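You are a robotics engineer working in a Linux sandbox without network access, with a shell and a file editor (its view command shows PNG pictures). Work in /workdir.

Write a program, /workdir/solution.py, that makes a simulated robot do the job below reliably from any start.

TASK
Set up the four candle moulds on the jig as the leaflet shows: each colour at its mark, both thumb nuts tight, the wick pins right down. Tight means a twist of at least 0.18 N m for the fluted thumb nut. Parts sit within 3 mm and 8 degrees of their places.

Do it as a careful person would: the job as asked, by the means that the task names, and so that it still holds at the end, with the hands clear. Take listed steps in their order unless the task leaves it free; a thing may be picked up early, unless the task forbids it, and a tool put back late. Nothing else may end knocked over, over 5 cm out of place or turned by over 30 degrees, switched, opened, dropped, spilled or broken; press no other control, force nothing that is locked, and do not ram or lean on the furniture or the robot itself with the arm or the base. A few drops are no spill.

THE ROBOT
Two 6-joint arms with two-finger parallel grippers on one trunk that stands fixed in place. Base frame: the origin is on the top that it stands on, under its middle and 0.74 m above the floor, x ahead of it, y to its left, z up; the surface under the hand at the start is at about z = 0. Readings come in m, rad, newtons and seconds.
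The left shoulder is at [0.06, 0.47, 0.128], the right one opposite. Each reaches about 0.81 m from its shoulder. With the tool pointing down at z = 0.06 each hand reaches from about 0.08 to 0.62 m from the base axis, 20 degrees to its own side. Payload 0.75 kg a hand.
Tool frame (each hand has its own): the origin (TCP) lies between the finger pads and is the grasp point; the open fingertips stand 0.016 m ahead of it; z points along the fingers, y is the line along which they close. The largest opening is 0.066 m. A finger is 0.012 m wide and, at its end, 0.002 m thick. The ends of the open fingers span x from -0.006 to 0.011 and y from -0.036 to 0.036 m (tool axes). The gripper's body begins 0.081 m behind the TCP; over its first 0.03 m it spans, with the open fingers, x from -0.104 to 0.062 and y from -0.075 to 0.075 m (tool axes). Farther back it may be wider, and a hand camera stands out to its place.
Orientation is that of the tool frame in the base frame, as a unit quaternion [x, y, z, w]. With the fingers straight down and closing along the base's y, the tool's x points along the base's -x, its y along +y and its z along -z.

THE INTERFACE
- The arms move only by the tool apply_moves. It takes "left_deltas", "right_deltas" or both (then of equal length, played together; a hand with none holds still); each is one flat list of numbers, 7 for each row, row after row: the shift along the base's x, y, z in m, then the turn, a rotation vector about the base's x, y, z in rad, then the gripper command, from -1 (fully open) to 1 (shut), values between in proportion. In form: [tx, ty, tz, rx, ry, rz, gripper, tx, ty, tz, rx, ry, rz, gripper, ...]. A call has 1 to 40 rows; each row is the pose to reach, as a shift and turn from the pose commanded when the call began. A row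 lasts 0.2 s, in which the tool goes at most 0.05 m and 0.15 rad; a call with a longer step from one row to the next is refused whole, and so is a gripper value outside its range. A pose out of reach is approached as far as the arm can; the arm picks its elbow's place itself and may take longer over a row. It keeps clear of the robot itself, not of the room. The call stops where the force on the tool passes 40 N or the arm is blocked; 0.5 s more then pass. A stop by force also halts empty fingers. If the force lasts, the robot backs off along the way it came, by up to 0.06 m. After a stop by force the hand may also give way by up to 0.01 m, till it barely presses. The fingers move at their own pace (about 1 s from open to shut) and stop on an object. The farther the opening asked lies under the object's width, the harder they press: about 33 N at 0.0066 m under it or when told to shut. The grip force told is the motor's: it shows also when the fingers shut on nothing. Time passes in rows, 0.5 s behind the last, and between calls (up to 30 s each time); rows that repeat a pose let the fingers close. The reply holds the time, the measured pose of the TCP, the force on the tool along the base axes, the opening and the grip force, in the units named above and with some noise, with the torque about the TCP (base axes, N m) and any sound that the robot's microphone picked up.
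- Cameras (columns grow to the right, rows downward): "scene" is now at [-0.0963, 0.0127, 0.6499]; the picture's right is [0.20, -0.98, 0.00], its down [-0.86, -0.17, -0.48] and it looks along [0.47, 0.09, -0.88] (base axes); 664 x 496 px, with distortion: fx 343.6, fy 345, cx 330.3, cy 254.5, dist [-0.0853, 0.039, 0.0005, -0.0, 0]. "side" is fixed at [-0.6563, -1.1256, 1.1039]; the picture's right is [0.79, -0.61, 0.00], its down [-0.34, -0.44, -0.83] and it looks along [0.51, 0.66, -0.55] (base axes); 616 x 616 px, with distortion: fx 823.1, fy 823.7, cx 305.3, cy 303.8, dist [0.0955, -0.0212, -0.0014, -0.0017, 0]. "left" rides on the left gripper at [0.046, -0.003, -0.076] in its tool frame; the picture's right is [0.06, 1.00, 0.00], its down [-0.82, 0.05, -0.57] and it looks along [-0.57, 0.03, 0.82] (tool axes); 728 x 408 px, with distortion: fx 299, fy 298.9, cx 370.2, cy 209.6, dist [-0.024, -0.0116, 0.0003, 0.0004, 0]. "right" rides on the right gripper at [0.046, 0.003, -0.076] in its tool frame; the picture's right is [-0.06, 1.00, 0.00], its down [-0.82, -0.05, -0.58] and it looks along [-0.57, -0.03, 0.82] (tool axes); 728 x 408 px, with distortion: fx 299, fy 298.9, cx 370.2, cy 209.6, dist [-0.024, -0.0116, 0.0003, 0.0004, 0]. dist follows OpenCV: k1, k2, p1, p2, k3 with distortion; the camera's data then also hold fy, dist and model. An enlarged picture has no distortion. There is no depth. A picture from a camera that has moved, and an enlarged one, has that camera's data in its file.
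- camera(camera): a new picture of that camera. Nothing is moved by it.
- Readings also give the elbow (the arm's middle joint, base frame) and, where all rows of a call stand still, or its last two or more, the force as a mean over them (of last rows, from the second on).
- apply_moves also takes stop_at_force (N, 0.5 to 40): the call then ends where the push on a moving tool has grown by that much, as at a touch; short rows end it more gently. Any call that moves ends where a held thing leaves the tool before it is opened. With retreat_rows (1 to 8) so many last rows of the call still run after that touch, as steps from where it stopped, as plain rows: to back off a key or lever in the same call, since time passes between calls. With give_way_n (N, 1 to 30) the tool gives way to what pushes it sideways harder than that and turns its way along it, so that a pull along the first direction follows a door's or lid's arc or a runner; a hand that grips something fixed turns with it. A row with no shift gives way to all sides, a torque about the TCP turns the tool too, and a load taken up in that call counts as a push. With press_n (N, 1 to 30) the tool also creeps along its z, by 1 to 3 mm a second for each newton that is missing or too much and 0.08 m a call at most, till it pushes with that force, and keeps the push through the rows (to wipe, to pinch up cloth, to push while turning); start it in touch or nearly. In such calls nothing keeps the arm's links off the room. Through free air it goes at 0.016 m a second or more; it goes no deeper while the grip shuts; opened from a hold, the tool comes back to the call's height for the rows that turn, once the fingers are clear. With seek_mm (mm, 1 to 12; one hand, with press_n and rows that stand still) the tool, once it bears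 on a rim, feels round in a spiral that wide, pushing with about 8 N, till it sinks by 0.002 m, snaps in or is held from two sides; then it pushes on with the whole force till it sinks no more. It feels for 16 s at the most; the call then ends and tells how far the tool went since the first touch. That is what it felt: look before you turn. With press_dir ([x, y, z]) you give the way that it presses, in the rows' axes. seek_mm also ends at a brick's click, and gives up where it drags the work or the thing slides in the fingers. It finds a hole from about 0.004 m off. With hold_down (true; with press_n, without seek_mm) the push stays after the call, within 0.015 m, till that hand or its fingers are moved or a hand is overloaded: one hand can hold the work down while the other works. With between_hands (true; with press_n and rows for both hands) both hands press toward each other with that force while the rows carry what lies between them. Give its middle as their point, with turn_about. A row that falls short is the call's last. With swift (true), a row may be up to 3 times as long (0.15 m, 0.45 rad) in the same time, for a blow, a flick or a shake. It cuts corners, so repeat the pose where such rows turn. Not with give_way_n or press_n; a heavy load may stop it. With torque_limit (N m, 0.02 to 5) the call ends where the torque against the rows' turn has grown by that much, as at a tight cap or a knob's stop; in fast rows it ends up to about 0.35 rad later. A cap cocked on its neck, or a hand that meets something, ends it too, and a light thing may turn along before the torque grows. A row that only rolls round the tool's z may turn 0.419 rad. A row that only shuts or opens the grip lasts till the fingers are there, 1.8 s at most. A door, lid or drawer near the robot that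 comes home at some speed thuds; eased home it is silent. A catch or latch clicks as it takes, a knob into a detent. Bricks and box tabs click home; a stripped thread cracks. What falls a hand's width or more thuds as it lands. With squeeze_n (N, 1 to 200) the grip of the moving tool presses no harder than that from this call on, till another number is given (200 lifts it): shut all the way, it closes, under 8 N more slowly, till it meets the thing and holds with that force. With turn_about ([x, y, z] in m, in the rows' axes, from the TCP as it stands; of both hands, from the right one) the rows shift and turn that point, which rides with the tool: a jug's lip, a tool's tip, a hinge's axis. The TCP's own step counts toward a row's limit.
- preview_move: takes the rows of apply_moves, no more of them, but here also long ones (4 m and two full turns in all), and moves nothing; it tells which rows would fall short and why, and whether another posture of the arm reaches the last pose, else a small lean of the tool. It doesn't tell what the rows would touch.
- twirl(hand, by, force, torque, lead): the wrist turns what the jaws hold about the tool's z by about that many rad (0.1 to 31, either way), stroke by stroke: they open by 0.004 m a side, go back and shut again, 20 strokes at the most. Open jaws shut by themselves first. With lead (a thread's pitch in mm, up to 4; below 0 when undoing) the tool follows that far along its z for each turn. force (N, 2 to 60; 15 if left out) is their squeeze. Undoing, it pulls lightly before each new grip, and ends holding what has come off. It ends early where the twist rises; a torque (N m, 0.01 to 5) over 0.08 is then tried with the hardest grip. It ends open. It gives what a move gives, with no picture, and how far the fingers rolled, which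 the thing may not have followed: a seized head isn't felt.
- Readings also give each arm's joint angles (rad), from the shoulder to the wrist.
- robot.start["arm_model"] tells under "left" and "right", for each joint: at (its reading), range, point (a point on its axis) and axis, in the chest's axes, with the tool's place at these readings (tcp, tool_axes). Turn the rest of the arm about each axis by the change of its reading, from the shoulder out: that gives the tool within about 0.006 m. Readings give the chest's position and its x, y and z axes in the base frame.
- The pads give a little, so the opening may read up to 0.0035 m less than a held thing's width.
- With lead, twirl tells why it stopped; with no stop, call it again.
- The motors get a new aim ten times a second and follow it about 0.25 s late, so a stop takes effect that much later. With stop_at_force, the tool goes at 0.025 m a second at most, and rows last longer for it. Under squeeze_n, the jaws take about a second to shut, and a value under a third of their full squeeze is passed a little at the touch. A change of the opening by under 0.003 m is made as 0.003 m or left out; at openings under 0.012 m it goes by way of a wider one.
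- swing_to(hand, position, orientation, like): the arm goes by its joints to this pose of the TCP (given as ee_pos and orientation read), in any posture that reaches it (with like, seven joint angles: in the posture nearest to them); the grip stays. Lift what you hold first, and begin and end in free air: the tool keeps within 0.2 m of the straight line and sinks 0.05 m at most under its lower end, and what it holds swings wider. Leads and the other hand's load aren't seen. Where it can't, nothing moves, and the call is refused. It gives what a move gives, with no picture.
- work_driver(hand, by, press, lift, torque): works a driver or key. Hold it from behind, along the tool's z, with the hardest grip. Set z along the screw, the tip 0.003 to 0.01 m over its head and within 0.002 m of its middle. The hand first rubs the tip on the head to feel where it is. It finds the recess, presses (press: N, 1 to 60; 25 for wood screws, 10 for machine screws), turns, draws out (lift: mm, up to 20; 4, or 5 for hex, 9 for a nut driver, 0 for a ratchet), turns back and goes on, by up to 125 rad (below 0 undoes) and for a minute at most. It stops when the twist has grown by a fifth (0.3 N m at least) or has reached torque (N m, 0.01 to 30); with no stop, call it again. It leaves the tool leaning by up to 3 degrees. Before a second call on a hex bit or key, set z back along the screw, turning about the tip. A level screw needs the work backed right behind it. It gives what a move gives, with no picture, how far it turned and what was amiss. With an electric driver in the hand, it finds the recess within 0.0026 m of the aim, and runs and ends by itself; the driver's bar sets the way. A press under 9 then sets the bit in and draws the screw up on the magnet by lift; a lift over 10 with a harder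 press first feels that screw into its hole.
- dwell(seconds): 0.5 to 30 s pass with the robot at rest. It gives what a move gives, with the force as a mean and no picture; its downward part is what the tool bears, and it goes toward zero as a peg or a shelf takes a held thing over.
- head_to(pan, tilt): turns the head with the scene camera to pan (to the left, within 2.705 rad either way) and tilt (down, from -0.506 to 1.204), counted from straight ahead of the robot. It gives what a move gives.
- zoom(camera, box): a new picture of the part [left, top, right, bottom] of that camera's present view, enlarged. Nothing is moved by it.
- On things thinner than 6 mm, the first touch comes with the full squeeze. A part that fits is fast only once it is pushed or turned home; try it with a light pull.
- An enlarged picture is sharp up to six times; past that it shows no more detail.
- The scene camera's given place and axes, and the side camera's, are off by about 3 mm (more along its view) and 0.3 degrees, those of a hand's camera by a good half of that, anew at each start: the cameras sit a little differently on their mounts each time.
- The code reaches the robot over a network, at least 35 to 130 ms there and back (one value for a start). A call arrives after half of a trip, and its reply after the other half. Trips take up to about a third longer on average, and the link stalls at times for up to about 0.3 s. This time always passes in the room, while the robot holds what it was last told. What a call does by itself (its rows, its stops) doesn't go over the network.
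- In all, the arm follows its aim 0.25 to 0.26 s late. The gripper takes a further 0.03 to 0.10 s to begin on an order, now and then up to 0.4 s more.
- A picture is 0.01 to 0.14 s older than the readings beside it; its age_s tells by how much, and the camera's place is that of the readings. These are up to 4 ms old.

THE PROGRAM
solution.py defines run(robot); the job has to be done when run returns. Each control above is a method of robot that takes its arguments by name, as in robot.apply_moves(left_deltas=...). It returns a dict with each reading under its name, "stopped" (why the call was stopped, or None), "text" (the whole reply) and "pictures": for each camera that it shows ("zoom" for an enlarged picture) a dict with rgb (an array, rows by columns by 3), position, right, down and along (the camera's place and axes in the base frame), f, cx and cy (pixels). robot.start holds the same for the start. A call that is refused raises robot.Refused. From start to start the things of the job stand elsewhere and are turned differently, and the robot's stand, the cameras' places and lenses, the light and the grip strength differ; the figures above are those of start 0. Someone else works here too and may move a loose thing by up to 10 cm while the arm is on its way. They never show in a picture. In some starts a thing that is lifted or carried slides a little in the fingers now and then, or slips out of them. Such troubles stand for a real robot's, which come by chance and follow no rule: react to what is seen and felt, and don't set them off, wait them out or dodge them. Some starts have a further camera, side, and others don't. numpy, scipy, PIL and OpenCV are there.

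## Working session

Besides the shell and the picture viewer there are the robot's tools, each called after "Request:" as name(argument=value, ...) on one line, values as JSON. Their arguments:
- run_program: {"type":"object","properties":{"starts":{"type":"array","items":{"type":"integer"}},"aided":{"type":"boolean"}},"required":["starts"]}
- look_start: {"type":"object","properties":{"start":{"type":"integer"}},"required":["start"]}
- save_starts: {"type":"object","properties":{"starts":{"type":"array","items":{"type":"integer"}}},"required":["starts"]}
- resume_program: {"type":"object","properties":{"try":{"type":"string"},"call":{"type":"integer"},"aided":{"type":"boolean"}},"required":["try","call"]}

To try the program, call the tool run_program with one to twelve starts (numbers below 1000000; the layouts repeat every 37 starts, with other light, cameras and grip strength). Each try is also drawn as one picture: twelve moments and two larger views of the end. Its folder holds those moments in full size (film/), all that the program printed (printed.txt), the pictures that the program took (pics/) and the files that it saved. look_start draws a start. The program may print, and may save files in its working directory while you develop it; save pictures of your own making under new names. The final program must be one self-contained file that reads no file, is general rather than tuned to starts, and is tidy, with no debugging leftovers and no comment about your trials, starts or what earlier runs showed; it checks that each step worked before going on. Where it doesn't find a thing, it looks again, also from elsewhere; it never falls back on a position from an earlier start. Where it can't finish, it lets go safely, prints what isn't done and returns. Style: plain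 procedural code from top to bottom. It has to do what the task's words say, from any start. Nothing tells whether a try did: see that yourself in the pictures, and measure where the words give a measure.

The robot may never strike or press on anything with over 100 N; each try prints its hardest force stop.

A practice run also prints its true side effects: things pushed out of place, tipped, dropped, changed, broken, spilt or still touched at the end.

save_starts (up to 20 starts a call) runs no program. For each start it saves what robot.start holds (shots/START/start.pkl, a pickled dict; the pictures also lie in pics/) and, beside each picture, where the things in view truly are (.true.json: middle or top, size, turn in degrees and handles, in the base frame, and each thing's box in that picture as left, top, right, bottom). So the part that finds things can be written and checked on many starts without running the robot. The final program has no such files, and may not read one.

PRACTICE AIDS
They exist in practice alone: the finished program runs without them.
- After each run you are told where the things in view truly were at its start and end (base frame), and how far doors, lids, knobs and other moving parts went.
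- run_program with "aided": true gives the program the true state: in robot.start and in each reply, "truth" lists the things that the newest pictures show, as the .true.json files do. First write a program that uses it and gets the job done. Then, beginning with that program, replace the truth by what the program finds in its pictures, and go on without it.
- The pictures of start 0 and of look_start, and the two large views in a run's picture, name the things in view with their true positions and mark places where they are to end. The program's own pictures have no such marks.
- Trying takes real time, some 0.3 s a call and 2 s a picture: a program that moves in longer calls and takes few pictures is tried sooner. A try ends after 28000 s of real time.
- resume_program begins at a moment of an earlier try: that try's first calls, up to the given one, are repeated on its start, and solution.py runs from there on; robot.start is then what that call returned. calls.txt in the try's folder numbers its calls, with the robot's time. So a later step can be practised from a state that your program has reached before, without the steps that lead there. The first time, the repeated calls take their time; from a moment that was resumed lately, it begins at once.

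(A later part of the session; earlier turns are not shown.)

```bash
cd /workdir; ls; wc -l src/*; cat src/a_base.py src/b_model.py
```

```text
dev
mont.py
pics
runs
shots
solution.py
src
start0
    93 src/a_base.py
    84 src/b_model.py
    75 src/c_parts.py
   193 src/d_fit.py
   270 src/e_arm.py
   107 src/f_hand.py
   239 src/g_find.py
   219 src/h_survey.py
   252 src/i_plan.py
   469 src/j_steps.py
   170 src/k_hunt.py
    69 src/l_main.py
  2240 total
"""Sets up the four candle moulds on the jig in the leaflet's order: seals, tubes, caps, bars, nuts, wick pins.

Every part is found in the head camera, measured again in the hand camera before it is gripped, and steered
onto its place by fitting wire models of the jig and of the held part to the hand camera's pictures.
Lengths are in metres and angles in radians; a pose is a 4 x 4 matrix in the base frame.
"""
import functools
import itertools

import cv2
import numpy as np
from scipy.spatial import ConvexHull, cKDTree
from scipy.spatial.transform import Rotation

MM = 0.001
DEG = np.pi / 180


# ---------------------------------------------------------------- poses

def rot_z(a):
    return np.array([[np.cos(a), -np.sin(a), 0], [np.sin(a), np.cos(a), 0], [0, 0, 1.0]])


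def rot_y(a):
    return np.array([[np.cos(a), 0, np.sin(a)], [0, 1.0, 0], [-np.sin(a), 0, np.cos(a)]])


def rot_of(vector):
    return cv2.Rodrigues(np.array(vector, float))[0]


def vec_of(R):
    return Rotation.from_matrix(R).as_rotvec()


def make_pose(p, R=None):
    T = np.eye(4)
    T[:3, 3] = p
    if R is not None:
        T[:3, :3] = R
    return T


def inverse(T):
    return make_pose(-T[:3, :3].T @ T[:3, 3], T[:3, :3].T)


def carry(T, points):
    return np.asarray(points) @ T[:3, :3].T + T[:3, 3]


def shifted(T, d):
    return make_pose(T[:3, 3] + d, T[:3, :3])


def spun(T, a):
    """The pose turned about its own z."""
    return T @ make_pose([0, 0, 0], rot_z(a))


def nudged(T, x, pivot=None):
    """The pose turned by x[3:] about the pivot (its own origin if none is given) and shifted by x[:3]."""
    pivot = T[:3, 3] if pivot is None else pivot
    R = rot_of(x[3:])
    return make_pose(pivot + R @ (T[:3, 3] - pivot) + x[:3], R @ T[:3, :3])


def gap(A, B):
    """The shift and turn that take pose B to pose A."""
    return np.r_[A[:3, 3] - B[:3, 3], vec_of(A[:3, :3] @ B[:3, :3].T)]


def yaw_of(T):
    return np.arctan2(T[1, 0] - T[0, 1], T[0, 0] + T[1, 1])


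def lean_of(T):
    return np.arccos(np.clip(T[2, 2], -1, 1))


def stands(T):
    return lean_of(T) < 8 * DEG


def wrap(a, period=2 * np.pi):
    return (a + period / 2) % period - period / 2


def length(v):
    return np.linalg.norm(v, axis=-1)


# ---------------------------------------------------------------- wire models (built in mm, kept in m)

def new_model():
    return {"points": np.zeros((0, 3)), "tangents": np.zeros((0, 3)), "barrels": [], "solids": [], "black": False}


def add_line(model, a, b, count=None):
    a, b = np.array(a, float), np.array(b, float)
    count = count or max(2, int(length(b - a) / 2.17))
    s = (np.arange(count)[:, None] + 0.75) / (count + 0.5)
    model["points"] = np.vstack([model["points"], (a + s * (b - a)) * MM])
    model["tangents"] = np.vstack([model["tangents"], np.tile((b - a) / length(b - a), (count, 1))])


def corners(sides, half, z, at=(0, 0)):
    """Corners of a rectangle (half is a pair) or of a regular polygon that has a flat toward x."""
    if np.ndim(half):
        xy = np.array([[1, 1], [-1, 1], [-1, -1], [1, -1]]) * np.array(half, float)
    else:
        a = (np.arange(sides) + 0.5) * 2 * np.pi / sides
        xy = np.c_[np.cos(a), np.sin(a)] * half / np.cos(np.pi / sides)
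    return np.c_[xy + at, np.full(len(xy), float(z))]


def add_rim(model, sides, half, z, at=(0, 0)):
    """A level outline; no sides means a circle."""
    if sides:
        c = corners(sides, half, z, at)
        for a, b in zip(c, np.roll(c, -1, 0)):
            add_line(model, a, b)
        return
    count = 56 if half > 10.2 else 24
    a = np.arange(count) * 2 * np.pi / count
    ring = np.c_[at[0] + half * np.cos(a), at[1] + half * np.sin(a), np.full(count, z)]
    model["points"] = np.vstack([model["points"], ring * MM])
    model["tangents"] = np.vstack([model["tangents"], np.c_[-np.sin(a), np.cos(a), 0 * a]])


def add_flanks(model, sides, half, z0, z1, at=(0, 0)):
    """The upright edges of a prism, or the two outlines of a cylinder."""
    if not sides:
        model["barrels"].append(np.array([at[0], at[1], half, z0, z1]) * MM)
        return
    for a, b in zip(corners(sides, half, z0, at), corners(sides, half, z1, at)):
        add_line(model, a, b)


def walls(sides, half, at, grow):
    """The upright planes of a prism as rows (normal, offset), moved outward by grow."""
    count = sides or 24
    a = np.arange(count) * 2 * np.pi / count
    normals = np.c_[np.cos(a), np.sin(a), 0 * a]
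    reach = np.tile(half, 2) if np.ndim(half) else half * (1 if sides or grow > 0 else np.cos(np.pi / count))
    return np.c_[normals, (reach + grow + normals[:, :2] @ at) * MM]


def add_solid(model, sides, half, z0, z1, at=(0, 0), bore=0, bore_sides=None):
    """A prism that hides what lies behind it."""
    planes = np.vstack([walls(sides, half, at, -0.1), [0, 0, 1, (z1 - 0.1) * MM], [0, 0, -1, -(z0 + 0.1) * MM]])
    hole = walls(sides if bore_sides is None else bore_sides, bore, at, 0.1) if bore else None
    model["solids"].append((planes, hole))


def add_prism(model, sides, half, z0, z1, at=(0, 0), bore=0):
    add_solid(model, sides, half, z0, z1, at, bore)
    add_flanks(model, sides, half, z0, z1, at)
    for z in (z0, z1):
        add_rim(model, sides, half, z, at)
        if bore:
            add_rim(model, sides, bore, z, at)


def add_model(model, other, pose):
    """Joins another model to this one, at a pose that keeps it upright."""
    def moved(planes):
        normals = planes[:, :3] @ pose[:3, :3].T
        return np.c_[normals, planes[:, 3] + normals @ pose[:3, 3]]

    model["points"] = np.vstack([model["points"], carry(pose, other["points"])])
    model["tangents"] = np.vstack([model["tangents"], other["tangents"] @ pose[:3, :3].T])
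    model["barrels"] += [np.r_[carry(pose, [x, y, 0])[:2], r, z0, z1] for x, y, r, z0, z1 in other["barrels"]]
    model["solids"] += [(moved(planes), None if hole is None else moved(hole)) for planes, hole in other["solids"]]
```

```bash
cd /workdir; cat src/c_parts.py src/d_fit.py
```

```text
# ---------------------------------------------------------------- the kit (mm)

COLOURS = ("pink", "teal", "yellow", "purple")
SIDES = dict(zip(COLOURS, (0, 4, 6, 8)))
BORE = dict(zip(COLOURS, (18.95, 16.0, 18.0, 18.5)))
STATION_Y = dict(zip(COLOURS, (128, 38, -38, -128)))
STUD_Y = (83, -83)
PLATE_TOP, SPIGOT_TOP, STUD_TOP = 16, 34, 130
SEAT_Z = {"seal": 16, "tube": 24, "cap": 87, "bar": 101, "nut": 111, "pin": 22}
HEIGHT = {"seal": 8, "tube": 70, "cap": 23, "bar": 10, "nut": 16, "pin": 108}
REVERSIBLE = ("seal", "tube", "bar")
RACK_TOP, RACK_PITCH, PIN_FOOT = 40, 40, 4.5


def jig_model():
    model = new_model()
    add_solid(model, 4, (43.5, 168.5), 0, PLATE_TOP)
    add_rim(model, 4, (44.4, 169.4), PLATE_TOP - 0.4)
    for colour in COLOURS:
        sides, half, at = SIDES[colour], BORE[colour] - 0.5, (0, STATION_Y[colour])
        spigot = new_model()
        add_prism(spigot, sides, half, PLATE_TOP, SPIGOT_TOP - 2)
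        add_solid(spigot, sides, half - 2, PLATE_TOP, SPIGOT_TOP, bore=6.4)
        add_rim(spigot, sides, half - 2, SPIGOT_TOP)
        add_rim(spigot, sides, 6.4, SPIGOT_TOP)
        add_model(model, spigot, make_pose([0, at[1] * MM, 0], rot_z(90 * DEG)))
        add_rim(model, 4, (4, 15), PLATE_TOP + 0.2, (-38.1, at[1]))
    for y in STUD_Y:
        add_solid(model, 0, 3.8, PLATE_TOP, STUD_TOP - 1, (0, y))
        add_flanks(model, 0, 3.8, PLATE_TOP, STUD_TOP - 1.5, (0, y))
        add_rim(model, 0, 3.6, STUD_TOP - 0.6, (0, y))
        add_rim(model, 0, 3.8, PLATE_TOP, (0, y))
    return model


def part_model(kind, colour=None):
    """A part with its origin in the middle of its foot."""
    model, sides, bore = new_model(), SIDES.get(colour), BORE.get(colour)
    if kind == "seal":
        add_prism(model, sides, bore + 7.9, 0.4, 7.6, bore=bore + 0.15)
    elif kind == "tube":
        add_prism(model, sides, bore + 3.3, 0.4, 69.6, bore=bore - 0.15)
    elif kind == "cap":
        add_solid(model, sides, bore + 4.9, 6.6, 13.6, bore=bore - 4.6)
        add_flanks(model, sides, bore + 4.9, 6.6, 13.6)
        for half, z in ((bore + 4.9, 6.6), (bore + 4.9, 13.6), (bore - 4.6, 13.6)):
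            add_rim(model, sides, half, z)
        add_solid(model, sides, bore - 0.6, 0.4, 6.6, bore=bore - 4.6)
        for half in (bore - 0.8, bore - 4.6):
            add_rim(model, sides, half, 0.3)
        add_solid(model, 0, 6.2, 0, 22.4)
        add_flanks(model, 0, 6.25, 13.6, 22)
        add_rim(model, 0, 6.25, 22.5)
        add_rim(model, 0, 3.8, 22.9)
    elif kind == "bar":
        add_prism(model, 4, (57.9, 10), 0.4, 9.9)
        for x, radius in ((-45, 6.85), (0, 4.4), (45, 6.85)):
            for z in (0.4, 9.9):
                add_rim(model, 0, radius, z, (x, 0))
    elif kind == "nut":
        add_prism(model, 12, 14.4, 5.8, 15.3)
        add_rim(model, 0, 4.2, 15.6)
        add_prism(model, 0, 8.8, 0.3, 5.8)
        add_rim(model, 0, 4.2, 0.2)
    else:
        model["black"] = True
        add_prism(model, 0, 8.8, 91, 106)
        add_rim(model, 0, 6.95, 108.2)
        add_solid(model, 0, 1.95, 2.5, 91)
        add_flanks(model, 0, 1.95, 2.5, 91)
        add_solid(model, 0, 1.2, 0.2, 2.5)
        add_rim(model, 0, 1.2, 0.2)
    return model


# ---------------------------------------------------------------- pictures and model fitting

def make_view(picture, pose=None):
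    """A picture with its lens and its camera's pose, which is the one read unless another is given."""
    u, _, vt = np.linalg.svd(np.c_[picture["right"], picture["down"], picture["along"]])
    read = make_pose(picture["position"], u @ vt)
    return {"rgb": np.asarray(picture["rgb"], np.float32), "read": read, "pose": read if pose is None else pose,
            "f": np.array([picture["f"], picture.get("fy", picture["f"])]),
            "centre": np.array([picture["cx"], picture["cy"]]),
            "dist": np.array(picture.get("dist", np.zeros(5)), float), "cache": {}}


def project(view, points):
    """Pixels of points of the base frame; those behind the camera land far outside the picture."""
    local = carry(inverse(view["pose"]), points)
    xy = local[..., :2] / np.maximum(local[..., 2:], 1e-4)
    x, y = xy[..., 0], xy[..., 1]
    r2 = np.minimum(x * x + y * y, 3.0)
    k1, k2, p1, p2 = view["dist"][:4]
    s = 1 + k1 * r2 + k2 * r2 * r2
    bent = np.stack([x * s + 2 * p1 * x * y + p2 * (r2 + 2 * x * x), y * s + p1 * (r2 + 2 * y * y) + 2 * p2 * x * y], -1)
    return bent * view["f"] + view["centre"]


def onto_level(view, pixels, z):
    """Where the rays through these pixels meet the level z."""
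    K = np.array([[view["f"][0], 0, view["centre"][0]], [0, view["f"][1], view["centre"][1]], [0, 0, 1]])
    xy = cv2.undistortPoints(np.array(pixels, float).reshape(-1, 1, 2), K, view["dist"])[:, 0]
    rays = np.c_[xy, np.ones(len(xy))] @ view["pose"][:3, :3].T
    eye = view["pose"][:3, 3]
    return eye + rays * (z - eye[2]) / np.minimum(rays[:, 2:], -1e-3)


def in_frame(view, pixels, margin=3):
    size = np.array(view["rgb"].shape[1::-1])
    return ((pixels > margin) & (pixels < size - 1 - margin)).all(-1)


def span_inside(planes, points, rays):
    """The stretch of each ray (0 at its point, 1 at the eye) that lies inside a convex body."""
    rate = rays @ planes[:, :3].T
    t = (planes[:, 3] - points @ planes[:, :3].T) / np.where(np.abs(rate) < 1e-12, 1e-12, rate)
    return np.where(rate < -1e-12, t, -9).max(1), np.where(rate >= -1e-12, t, 9).min(1)


def unhidden(eye, points, bodies):
    """Which points the eye sees past the bodies, each a (model, pose)."""
    seen = np.ones(len(points), bool)
    for model, pose in bodies:
        back = inverse(pose)
        for planes, hole in model["solids"]:
            index = np.flatnonzero(seen)
            local = carry(back, points[index])
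            rays = carry(back, eye) - local
            first, last = span_inside(planes, local, rays)
            first, last = np.maximum(first, 0), np.minimum(last, 1)
            blocked = last > first
            if hole is not None and blocked.any():
                into, out = span_inside(hole, local, rays)
                blocked &= (into > first) | (out < last)
            seen[index[blocked]] = False
    return seen


def outline(model, pose, eye):
    """Points and tangents of a model's edges in the base frame, with its cylinders' outlines as the eye sees them."""
    points, tangents = [model["points"]], [model["tangents"]]
    local = carry(inverse(pose), eye)
    for x, y, r, z0, z1 in model["barrels"]:
        toward = np.arctan2(local[1] - y, local[0] - x)
        spread = np.arccos(min(1, r / max(1e-6, np.hypot(local[0] - x, local[1] - y))))
        count = max(2, int((z1 - z0) / (2.17 * MM)))
        z = z0 + (z1 - z0) * (np.arange(count) + 0.75) / (count + 0.5)
        for a in (toward - spread, toward + spread):
            points.append(np.c_[np.full(count, x + r * np.cos(a)), np.full(count, y + r * np.sin(a)), z])
            tangents.append(np.tile([0, 0, 1.0], (count, 1)))
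    return carry(pose, np.vstack(points)), np.vstack(tangents) @ pose[:3, :3].T


def showing(model, pose, eye):
    """The edges that make a step in a picture: of a black thing, only those that have no more of it behind them."""
    points, tangents = outline(model, pose, eye)
    shows = unhidden(eye, 2 * points - eye, [(model, pose)] if model["black"] else [])
    return points[shows], tangents[shows]


def edges_in_view(view, bodies, others=()):
    """The visible edge points of the bodies: in space, in pixels, and their normals in the picture."""
    eye = view["pose"][:3, 3]
    points, tangents = map(np.vstack, zip(*(showing(model, pose, eye) for model, pose in bodies)))
    index = np.flatnonzero(in_frame(view, project(view, points)))
    index = index[unhidden(eye, points[index], list(bodies) + list(others))]
    points = points[index]
    pixels = project(view, points)
    along = project(view, points + 1e-4 * tangents[index]) - pixels
    along /= length(along)[:, None] + 1e-12
    return points, pixels, np.c_[-along[:, 1], along[:, 0]]


def smoothed(view, sigma):
    if sigma not in view["cache"]:
        view["cache"][sigma] = cv2.GaussianBlur(40 * np.log(view["rgb"] + 40), (0, 0), sigma)
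    return view["cache"][sigma]


def sample(image, pixels):
    return cv2.remap(image, pixels.astype(np.float32), None, cv2.INTER_LINEAR, borderMode=cv2.BORDER_REPLICATE)


def edge_peaks(view, pixels, normals, reach):
    """Across each edge point, the places (px) and the strengths of the colour steps within reach."""
    offsets = np.arange(-np.ceil(reach) - 2, np.ceil(reach) + 2.5)
    across = pixels[:, None] + offsets[None, :, None] * normals[:, None]
    along = np.c_[normals[:, 1], -normals[:, 0]][:, None]
    profile = sum(sample(smoothed(view, 0.8), across + k * along) for k in (-2, -1, 0, 1, 2)) / 5
    step = length(profile[:, 2:] - profile[:, :-2]) / 2
    a, b, c = step[:, :-2], step[:, 1:-1], step[:, 2:]
    peak = (b >= a) & (b > c)
    place = offsets[2:-2] + np.where(peak, 0.5 * (a - c) / np.minimum(a - 2 * b + c, -1e-6), 0)
    return place, np.where(peak, b * b / (b * b + 1.2 ** 2), 0)


def pixel_rates(view, points, normals, pivot):
    """How far each edge point moves along its normal (px) for each shift of its body and turn about the pivot."""
    here = project(view, points)
    rate = np.stack([((project(view, points + 1e-5 * e) - here) * normals).sum(1) for e in np.eye(3)], 1) / 1e-5
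    return np.c_[rate, np.cross(points - pivot, rate)]


def fit_edges(views, bodies, spread, others=(), pivot=None, reaches=(8, 4, 2), expected=None):
    """Moves the bodies as one until their edges lie on the pictures' edges.

    spread gives how far they may be off (shift, then turn about the pivot) from where they are, or from where the
    motion expected puts them. Returns the motion, the share of edge points that found an edge, and the covariance.
    """
    pivot = bodies[0][1][:3, 3] if pivot is None else pivot
    prior = np.diag(1 / np.square(spread)) if np.ndim(spread) == 1 else np.linalg.inv(spread)
    anchor = make_pose(pivot) if expected is None else expected @ make_pose(pivot)
    motion, share, weight = np.eye(4), 0.0, prior
    for reach in reaches:
        moved = [(model, motion @ pose) for model, pose in bodies]
        found = [edges_in_view(view, moved, others) for view in views]
        found = [(view,) + f for view, f in zip(views, found) if len(f[0]) > 3]
        if not found:
            return motion, 0.0, np.linalg.inv(prior)
        centre = carry(motion, pivot)
        J = np.vstack([pixel_rates(view, points, normals, centre) for view, points, _, normals in found])
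        peaks = [edge_peaks(view, pixels, normals, reach) for view, _, pixels, normals in found]
        place, strength = np.vstack([p[0] for p in peaks]), np.vstack([p[1] for p in peaks])
        off, x = gap(motion @ make_pose(pivot), anchor), np.zeros(6)
        for width in np.geomspace(reach / 2, max(0.6, reach / 5), 6):
            fit = strength * np.exp(-0.5 * np.square((place - (J @ x)[:, None]) / width))
            w = fit.sum(1) / (fit.sum(1) + 0.25) / max(1.0, width) ** 2 / 4
            aim = (fit * place).sum(1) / (fit.sum(1) + 1e-9)
            weight = J.T @ (J * w[:, None]) + prior
            x = np.linalg.solve(weight, J.T @ (w * aim) - prior @ off)
        share = np.mean(((np.abs(place - (J @ x)[:, None]) < 1.2) * strength).max(1) > 0.25)
        motion = nudged(motion, x, centre)
    return motion, share, np.linalg.inv(weight)


def evidence(view, body, others=()):
    """How much of a body's edges (px) lies on clear edges of the picture, less half of what does not."""
    _, pixels, normals = edges_in_view(view, [body], others)
    if len(pixels) < 4:
        return 0.0
    stretch = np.minimum(cKDTree(pixels).query(pixels, 2)[0][:, 1], 8)
    place, strength = edge_peaks(view, pixels, normals, 2)
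    return float(stretch @ (1.5 * (np.exp(-0.5 * np.square(place / 1.2)) * strength).max(1) - 0.5))


def edge_energy(view, sigma):
    """For each pixel, its colour gradient as a doubled-angle vector that saturates at clear edges."""
    if ("energy", sigma) not in view["cache"]:
        image = smoothed(view, sigma)
        gx, gy = cv2.Sobel(image, -1, 1, 0, scale=sigma / 8), cv2.Sobel(image, -1, 0, 1, scale=sigma / 8)
        xx, yy, xy = (gx * gx).sum(2), (gy * gy).sum(2), (gx * gy).sum(2)
        view["cache"]["energy", sigma] = np.dstack([xx - yy, 2 * xy]) / (xx + yy + 2.5 ** 2)[..., None]
    return view["cache"]["energy", sigma]


def best_shift(view, pixels, normals, reach, sigma):
    """The shift in the picture (px, up to reach) that lays these edge points best on edges, and how well."""
    energy = np.pad(edge_energy(view, sigma), ((reach, reach), (reach, reach), (0, 0)))
    doubled = np.c_[normals[:, 0] ** 2 - normals[:, 1] ** 2, 2 * normals[:, 0] * normals[:, 1]].astype(np.float32)
    stride, size = max(1, int(sigma)), 2 * reach + 1
    score = np.zeros(energy[:size:stride, :size:stride, 0].shape, np.float32)
    for (u, v), d in zip(np.rint(pixels).astype(int), doubled):
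        score += np.maximum(energy[v:v + size:stride, u:u + size:stride] @ d, 0)
    row, column = np.unravel_index(score.argmax(), score.shape)
    return np.array([column, row]) * stride - reach, score.max() / max(len(pixels), 20)
```

```bash
cd /workdir; cat src/e_arm.py src/f_hand.py
```

```text
# ---------------------------------------------------------------- the arms

HANDS = ("left", "right")
SHOULDER = {"left": np.array([0.06, 0.47, 0.128]), "right": np.array([0.06, -0.47, 0.128])}
SIGNS = {"left": np.array([-1, 1, 1, -1, 1, -1]), "right": np.ones(6)}
UPPER_ARM, FOREARM, WRIST_TO_TCP, BEND = 0.30594, 0.300, 0.1997, 0.1974
LOWEST = np.array([-2.6, -1.7, 0.62, -2.6, 0.3, -2.98])
HIGHEST = np.array([2.6, 1.15, 2.72, 2.6, 2.15, 2.98])
SAG_AND_FRICTION = np.array([[0, 3.0], [-22.8, 17.6], [-5.6, 8.5], [0, 3.5], [0, 4.6], [0, 3.0]]) * 1e-3
SCATTER = np.array([2, 2.8, 4, 2, 3.3, 2.5]) * 1e-3
FULL_OPEN = 66 * MM
MAST = np.linspace([0, 0, 0.07], [-0.16, 0, 0.57], 26)
LOCAL_DOUBT = np.r_[[1.2 * MM] * 3, [0.25 * DEG] * 3]
ERROR_DOUBT = np.r_[[0.03] * 6, [5 * MM] * 3, [0.015] * 3, [0.7 * MM] * 3, [0.003] * 3, 0.05, 0.05, 0.1, 0.1, LOCAL_DOUBT]

cell = {}
arms = {}


class Trouble(Exception):
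    """A step has gone wrong and has to be begun again."""


def attitude(heading, tilt=0.0, cant=0.0):
    """Fingers down, the hand camera looking toward the heading, the fingertips swung that way by the tilt and aside by the cant."""
    return rot_z(heading) @ rot_of([cant, 0, 0]) @ rot_y(-tilt) @ np.diag([-1.0, 1, -1])


def forward(hand, q):
    """The tool's pose at these joint angles, and its Jacobian."""
    waist = rot_z(q[0])
    forearm = waist @ rot_y(q[1] + q[2])
    rolled = forearm @ rot_z(q[3])
    R = rolled @ rot_y(q[4]) @ rot_z(q[5])
    elbow = SHOULDER[hand] + waist @ rot_y(q[1] + BEND)[:, 2] * UPPER_ARM
    wrist = elbow + forearm[:, 2] * FOREARM
    p = wrist + R[:, 2] * WRIST_TO_TCP
    axes = np.array([[0, 0, 1.0], waist[:, 1], waist[:, 1], forearm[:, 2], rolled[:, 1], R[:, 2]])
    hinges = np.array([SHOULDER[hand], SHOULDER[hand], elbow, wrist, wrist, wrist])
    return make_pose(p, R), np.vstack([np.cross(axes, p - hinges).T, axes.T])


def backward(hand, T, roll=0.0):
    """The joint angles for a pose, with the wrist's roll nearest to the one given; out of reach the arm is straight."""
    w = T[:3, 3] - T[:3, 2] * WRIST_TO_TCP - SHOULDER[hand]
    waist = np.arctan2(w[1], w[0])
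    bend = np.arccos(np.clip((w @ w - UPPER_ARM ** 2 - FOREARM ** 2) / (2 * UPPER_ARM * FOREARM), -1, 1))
    raised = np.arctan2(length(w[:2]), w[2]) - np.arctan2(FOREARM * np.sin(bend), UPPER_ARM + FOREARM * np.cos(bend))
    M = (rot_z(waist) @ rot_y(raised + bend)).T @ T[:3, :3]
    return np.array([waist, raised - BEND, bend + BEND, np.arctan2(M[1, 2], M[0, 2]), np.arccos(np.clip(M[2, 2], -1, 1)),
                     roll + wrap(np.arctan2(M[2, 1], -M[2, 0]) - roll)])


def margin_of(q):
    return min((q - LOWEST).min(), (HIGHEST - q).min())


def about(offset):
    """Takes a shift and turn about one point to the same motion about a point that lies offset from it."""
    M = np.eye(6)
    M[:3, 3:] = np.cross(offset, np.eye(3))
    return M


def error_basis(hand, q):
    """How the true tool pose follows from joint offsets, the arm's mount, the tool's mount, sag and a local rest."""
    T, J = forward(hand, q)
    out = length((T[:3, 3] - 0.15 * T[:3, 2] - SHOULDER[hand])[:2])
    sag = np.c_[J[:, 1] * (out - 0.45), J[:, 2] * (np.sin(q[1] + q[2]) - 1), J[:, 3] * J[2, 3], J[:, 4] * J[2, 4]]
    return np.hstack([J, about(T[:3, 3] - SHOULDER[hand]), np.kron(np.eye(2), T[:3, :3]), sag, np.eye(6)])


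def tool_pose(hand, q=None):
    """Where the tool truly is at these joint readings, as far as the pictures have told."""
    q, error = arms[hand]["q"] if q is None else q, arms[hand]["error"]
    return nudged(forward(hand, q + error[:6])[0], error_basis(hand, q)[:, 6:] @ error[6:])


def joints_for(hand, T, roll=0.0):
    """The joint readings at which the tool truly has this pose."""
    error = arms[hand]["error"]
    q = backward(hand, T, roll)
    for _ in range(2):
        q = backward(hand, nudged(T, -error_basis(hand, q)[:, 6:] @ error[6:]), roll) - error[:6]
    return q


def take_readings(reply):
    for hand, arm in arms.items():
        q = np.array(reply[hand + "_joint angles"])[[0, 1, 3, 4, 5, 6]] * SIGNS[hand]
        T, J = forward(hand, q)
        read = make_pose(reply[hand + "_ee_pos"], Rotation.from_quat(reply[hand + "_orientation"]).as_matrix())
        weighed = J.T / np.square([0.1 * MM] * 3 + [0.0007] * 3)
        arm["q"] = q + np.linalg.solve(weighed @ J + np.eye(6) / 0.0006 ** 2, weighed @ gap(read, T))
        arm["width"], arm["squeeze"] = reply[hand + "_width"], reply[hand + "_grip_force"]
        arm["twist"] = -read[:3, 2] @ reply[hand + "_torque"]
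    return reply


def set_up_arms(start):
    for hand in HANDS:
        arms[hand] = {"error": np.zeros(len(ERROR_DOUBT)), "doubt": np.diag(ERROR_DOUBT ** 2), "opening": FULL_OPEN,
                      "lag": np.zeros((6, 2)), "lag doubt": np.array([np.diag([0.7, 0.4]) * s * s for s in SCATTER]),
                      "holds": None, "in step": False, "knows jig": False}
    take_readings(start)
    for hand, arm in arms.items():
        arm["command"], arm["looked at"] = arm["q"].copy(), arm["q"].copy()
        arm["eye"] = inverse(forward(hand, arm["q"])[0]) @ make_view(start["pictures"][hand])["read"]


def lag_at(hand, q):
    """For each joint, how far its command must be ahead for the weight, and for friction either way."""
    out = UPPER_ARM * np.sin(q[1] + BEND) + FOREARM * np.sin(q[1] + q[2])
    return SAG_AND_FRICTION + arms[hand]["lag"] + np.outer(np.eye(6)[1], [-0.056, 0.038]) * (out - 0.45)


def lose_command(hand):
    """After a call that ends where it likes, the command is taken to lie where the arm has come to rest."""
    arms[hand]["command"], arms[hand]["in step"] = arms[hand]["q"].copy(), False


def regain_command(hand):
    """In free air, an absolute move to about where the tool is makes its commanded pose known again."""
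    arm = arms[hand]
    command = np.clip(arm["q"] + lag_at(hand, arm["q"]) @ [1, 0], LOWEST, HIGHEST)
    T, like = forward(hand, command)[0], np.insert(arm["q"] * SIGNS[hand], 2, 0)
    try:
        take_readings(cell["robot"].swing_to(hand=hand, position=T[:3, 3].tolist(), like=like.tolist(),
                                             orientation=Rotation.from_matrix(T[:3, :3]).as_quat().tolist()))
        arm["command"], arm["in step"] = command, True
    except cell["robot"].Refused:
        pass


def strays(hand, q, shift, turn):
    """Whether the tool is farther than by a shift or a turn from where these joint angles would have it."""
    off = gap(forward(hand, q)[0], forward(hand, arms[hand]["q"])[0])
    return length(off[:3]) > shift or length(off[3:]) > turn


def send(hand, commands, turn=0.13, **options):
    """Plays joint commands, in as many rows and calls as they need; a row turns by no more than turn."""
    arm, rows, last = arms[hand], [], arms[hand]["command"]
    for command in commands:
        steps = np.array([forward(hand, q)[1] @ (command - last) for q in np.linspace(last, command, 3)])
        count = max(length(steps[:, :3]).max() / 0.044, length(steps[:, 3:]).max() / turn, np.abs(command - last).max() / turn)
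        rows += list(np.linspace(last, command, int(count) + 2)[1:])
        last = command
    grip = float(np.clip(1 - 2 * arm["opening"] / FULL_OPEN, -1, 1))
    while rows:
        count = 40 if np.abs(np.array(rows[:40]) - arm["command"]).sum(1).max() < 2.8 else 16
        part, rows = rows[:count], rows[count:]
        start = forward(hand, arm["command"])[0]
        deltas = [float(v) for q in part for v in np.r_[gap(forward(hand, q)[0], start), grip]]
        reply = take_readings(cell["robot"].apply_moves(**{hand + "_deltas": deltas}, **options))
        arm["command"] = part[-1]
        if reply["stopped"] or strays(hand, part[-1] - lag_at(hand, part[-1])[:, 0], 50 * MM, 20 * DEG):
            lose_command(hand)
            raise Trouble(f"the {hand} arm was stopped: {reply['stopped'] or 'it does not follow'}")


def drive(hand, path, free=True):
    """Leads the joints through these readings; each command is ahead by what weight and friction hold back.

    Moves through free air teach how much that is, or show that the arm is out of step with its command.
    """
    arm, commands = arms[hand], []
    last, way, run = arm["q"], np.zeros(6), np.zeros(6)
    for q in path:
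        moves = np.abs(q - last) > np.where(way * (q - last) > 0, 0, 0.001)
        turned = moves & (np.sign(q - last) != way)
        run = np.where(turned, 0, run) + moves * np.abs(q - last)
        way, last = np.where(moves, np.sign(q - last), way), np.where(moves, q, last)
        commands.append(last + (lag_at(hand, last) * np.c_[np.ones(6), way]).sum(1))
    send(hand, commands)
    if free and strays(hand, last, 11 * MM, 2.5 * DEG):
        arm["in step"], arm["lag"] = False, arm["lag"] / 2
    if free and arm["in step"]:
        for j in np.flatnonzero(run > 0.006):
            H, P = np.array([1, way[j]]), arm["lag doubt"][j] + np.diag([0.02, 0.004]) * SCATTER[j] ** 2
            gain = P @ H / (H @ P @ H + SCATTER[j] ** 2)
            arm["lag"][j] += gain * np.clip(last[j] - arm["q"][j], -3 * SCATTER[j], 3 * SCATTER[j])
            arm["lag doubt"][j] = P - np.outer(gain, H @ P)


def relax(hand):
    """Takes the push off the tool where it stands."""
    drive(hand, [arms[hand]["q"]], free=False)


def set_fingers(hand, opening, **options):
    relax(hand)
    arms[hand]["opening"] = float(np.clip(opening, 0, FULL_OPEN))
    send(hand, [arms[hand]["command"]], **options)


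def glide(hand, goal, step=0.02, free=True):
    """Moves the tool along a straight line, by about step metres a row."""
    start, path = tool_pose(hand), [arms[hand]["q"]]
    way = gap(goal, start)
    for s in np.linspace(0, 1, int(max(length(way[:3]) / step, length(way[3:]) / 0.12)) + 2)[1:]:
        path.append(joints_for(hand, nudged(start, s * way), path[-1][5]))
    if margin_of(path[-1]) < -0.06:
        raise Trouble(f"the {hand} arm does not reach that far")
    drive(hand, path[1:], free=free)


def eased(hand, T, roll=0.0):
    """The joints for a pose in passing; where the arm does not reach it, the tool leans outward until it does."""
    out = T[:3, 3] - SHOULDER[hand]
    axis = np.array([out[1], -out[0], 0]) / length(out[:2])
    for lean in np.arange(0, 60, 2) * DEG:
        q = joints_for(hand, nudged(T, np.r_[0, 0, 0, lean * axis]), roll)
        if q[2] > LOWEST[2] and q[4] < HIGHEST[4]:
            break
    return q


def along_line(hand, start, end, roll):
    """The joints along a straight way on which the tool does not turn."""
    way = end[:3, 3] - start[:3, 3]
    return [eased(hand, shifted(start, s * way), roll) for s in np.linspace(0, 1, int(length(way) / 0.03) + 2)]


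def raised(T, height):
    """The pose taken up to a height, and further if the back of a tilted hand hangs lower than its fingertips."""
    overhang = max(0.112 * T[2, 0] + 0.108 * T[2, 2], 0)
    return shifted(T, [0, 0, max(height + overhang - T[2, 3], 0)])


def roomy(T):
    """The pose moved away from tall things until the hand can turn freely."""
    tall = np.vstack([cell.get("big things", np.zeros((0, 3))), MAST + [0.03, 0.02, 0], MAST + [0.03, -0.02, 0]])
    tall = tall[tall[:, 2] > 0.2, :2]
    for _ in range(3):
        away = T[:2, 3] - tall[length(T[:2, 3] - tall).argmin()]
        T = shifted(T, np.r_[away * max(0.145 / length(away) - 1, 0), 0])
    return T


def way_out(hand, T, roll, height):
    """The joints along the way from a pose straight up to a height, and on to where the hand can turn."""
    top = raised(T, height)
    return along_line(hand, T, top, roll) + along_line(hand, top, roomy(top), roll)[1:]


def travel(hand, goal, height):
    """Takes the tool up to a height, across, and down to the goal."""
    for _ in range(2):
        up = way_out(hand, tool_pose(hand), arms[hand]["q"][5], height)
        if not arms[hand]["in step"]:
            drive(hand, up[1:], free=False)
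            regain_command(hand)
            up = up[-1:] * 2
        down = way_out(hand, goal, joints_for(hand, goal)[5], height)[::-1]
        across = np.linspace(up[-1], down[0], int(np.abs(down[0] - up[-1]).max() / 0.1) + 2)[1:-1]
        across = [eased(hand, roomy(raised(tool_pose(hand, q), height)), q[5]) for q in across]
        drive(hand, up[1:] + up[-1:] + across + down[:1] + down)
        if not strays(hand, down[-1], 11 * MM, 2.5 * DEG):
            return
    raise Trouble(f"the {hand} arm does not get to where it is sent")


def park(hand):
    """Takes the hand out to its own side, clear of the work and of the head camera's view."""
    goal = make_pose(SHOULDER[hand] + [0.21, 0, 0.172], attitude(0))
    if length(tool_pose(hand)[:3, 3] - goal[:3, 3]) > 0.04:
        travel(hand, goal, 0.2)


# ---------------------------------------------------------------- the hands and their cameras

TIP = 16 * MM


def add_hull(model, points):
    planes = np.unique(np.round(ConvexHull(np.array(points) * MM).equations, 6), axis=0)
    model["solids"].append((planes * [1, 1, 1, -1], None))
    model["corners"] += [np.array(p) * MM for p in points if p[2] < 0]


@functools.cache
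def hand_model(opening):
    """The gripper in the tool frame (opening in mm): its bulk, and the edges of the fingers that its camera sees."""
    model, half = dict(new_model(), corners=[]), opening / 2
    for s in (-1, 1):
        add_line(model, (8.2, s * (half + 2.6), 15.9), (15.6, s * (half + 17.3), -20))
        add_line(model, (8.2, s * (half + 0.1), 15.9), (-1.5, s * (half + 0.1), 15.9))
        add_line(model, (-1.5, s * (half + 0.1), 15.9), (-19, s * (half + 4.8), -35))
        add_hull(model, [(x, s * (half + y), z) for xs, ys, z in (
            ((-4, 9), (-0.4, 3), 16.5), ((-14, 17), (2, 19), -20), ((-27, 28), (4, 28), -54), ((-25, 25), (2, 28), -81))
            for x in xs for y in ys])
    for xs, ys, zs in (((-27, 23), (-76, 76), (-112, -80)), ((20, 60), (-11, 11), (-98, -79)),
                       ((-112, -58), (-23, 23), (-145, -92)), ((-60, 30), (-30, 30), (-230, -108))):
        add_hull(model, [(x, y, z) for x in xs for y in ys for z in zs])
    return model


def hand_body(hand, pose=None):
    return hand_model(round(arms[hand]["width"] / MM)), tool_pose(hand) if pose is None else pose


def snap(hand):
    """A picture of the hand's camera, placed by what is known of the arm."""
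    view = make_view(cell["robot"].camera(camera=hand)["pictures"][hand])
    view["pose"] = tool_pose(hand) @ arms[hand]["eye"]
    return view


def find_fingers(hand, views):
    """Finds how the camera sits on the hand, from where it sees the open fingers."""
    fingers, eye = dict(hand_model(66), solids=[]), arms[hand]["eye"]
    brightest = np.max([view["rgb"].max(2) for view in views], 0)
    view = dict(views[0], pose=eye, cache={}, rgb=np.repeat(np.clip(brightest, 30, 160)[..., None], 3, 2))
    motion, share, _ = fit_edges([view], [(fingers, np.eye(4))], [2 * MM] * 3 + [0.003] * 3, pivot=eye[:3, 3],
                                 reaches=(24, 16, 8, 4, 2))
    if share > 0.6:
        arms[hand]["eye"] = inverse(motion) @ eye
    return share > 0.6


def arm_doubt(hand):
    """The covariance of the tool's pose; what was learnt locally fades as the arm moves on."""
    arm = arms[hand]
    keep = np.exp(-length((arm["q"] - arm["looked at"]) * [1, 1, 1, 0.5, 0.5, 0.3]) / 0.4 - 0.02)
    scale = np.r_[np.ones(len(ERROR_DOUBT) - 6), [keep] * 6]
    arm["doubt"] = arm["doubt"] * np.outer(scale, scale) + np.diag(ERROR_DOUBT ** 2 * (1 - scale ** 2))
    arm["error"], arm["looked at"] = arm["error"] * scale, arm["q"].copy()
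    B = error_basis(hand, arm["q"])
    return B @ arm["doubt"] @ B.T


def learn_pose(hand, motion, prior, cov):
    """Takes in a fit that had to move the room by this motion: in truth the tool is off by its inverse."""
    arm, B = arms[hand], error_basis(hand, arms[hand]["q"])
    before = tool_pose(hand)
    gain = arm["doubt"] @ B.T @ np.linalg.inv(prior)
    step = gain @ gap(inverse(motion) @ before, before)
    arm["error"] = arm["error"] + step
    arm["doubt"] = arm["doubt"] - gain @ (prior - cov) @ gain.T
    arm["error"][-6:] += gap(nudged(before, B @ step), tool_pose(hand))


def turned_onto(view, bodies, others, reach, rolls):
    """The motion about the camera that lays the bodies' edges best on the picture's, by search."""
    eye, axes, best = view["pose"][:3, 3], view["pose"][:3, :3], (-1, np.eye(4))
    for roll in rolls:
        motion = nudged(np.eye(4), np.r_[0, 0, 0, roll * axes[:, 2]], eye)
        _, pixels, normals = edges_in_view(view, [(model, motion @ pose) for model, pose in bodies], others)
        if len(pixels) > 20:
            shift, score = best_shift(view, pixels, normals, reach, 2.0)
            a, b = (axes @ np.r_[(pixels.mean(0) + s - view["centre"]) / view["f"], 1] for s in (0, shift))
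            if score > best[0]:
                best = score, nudged(motion, np.r_[0, 0, 0, np.cross(a / length(a), b / length(b))], eye)
    return best[1]


def take_bearings(hand, view, bodies, others):
    """Corrects what is known of the arm from things of known place in its picture; tells how well they fitted."""
    prior, tool = arm_doubt(hand), tool_pose(hand)
    view["pose"] = tool @ arms[hand]["eye"]
    others = others + [hand_body(hand)]
    rough = np.sqrt(np.trace(prior[3:, 3:])) > 1.5 * DEG
    best = (0, None, None)
    for reach in (44,) if rough else (0, 20):
        guess = turned_onto(view, bodies, others, reach, np.arange(-6, 7, 2) * DEG * rough if rough else [0]) if reach else np.eye(4)
        motion, share, cov = fit_edges([view], [(model, guess @ pose) for model, pose in bodies], prior, others, tool[:3, 3],
                                       (16, 12, 8, 6, 4, 2, 2) if rough else (8, 6, 4, 2, 2), inverse(guess))
        best = max(best, (share, motion @ guess, cov), key=lambda fit: fit[0])
        if share > 0.6:
            break
    if best[0] > 0.45:
        learn_pose(hand, best[1], prior, best[2])
        view["pose"] = tool_pose(hand) @ arms[hand]["eye"]
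    return best[0]
```

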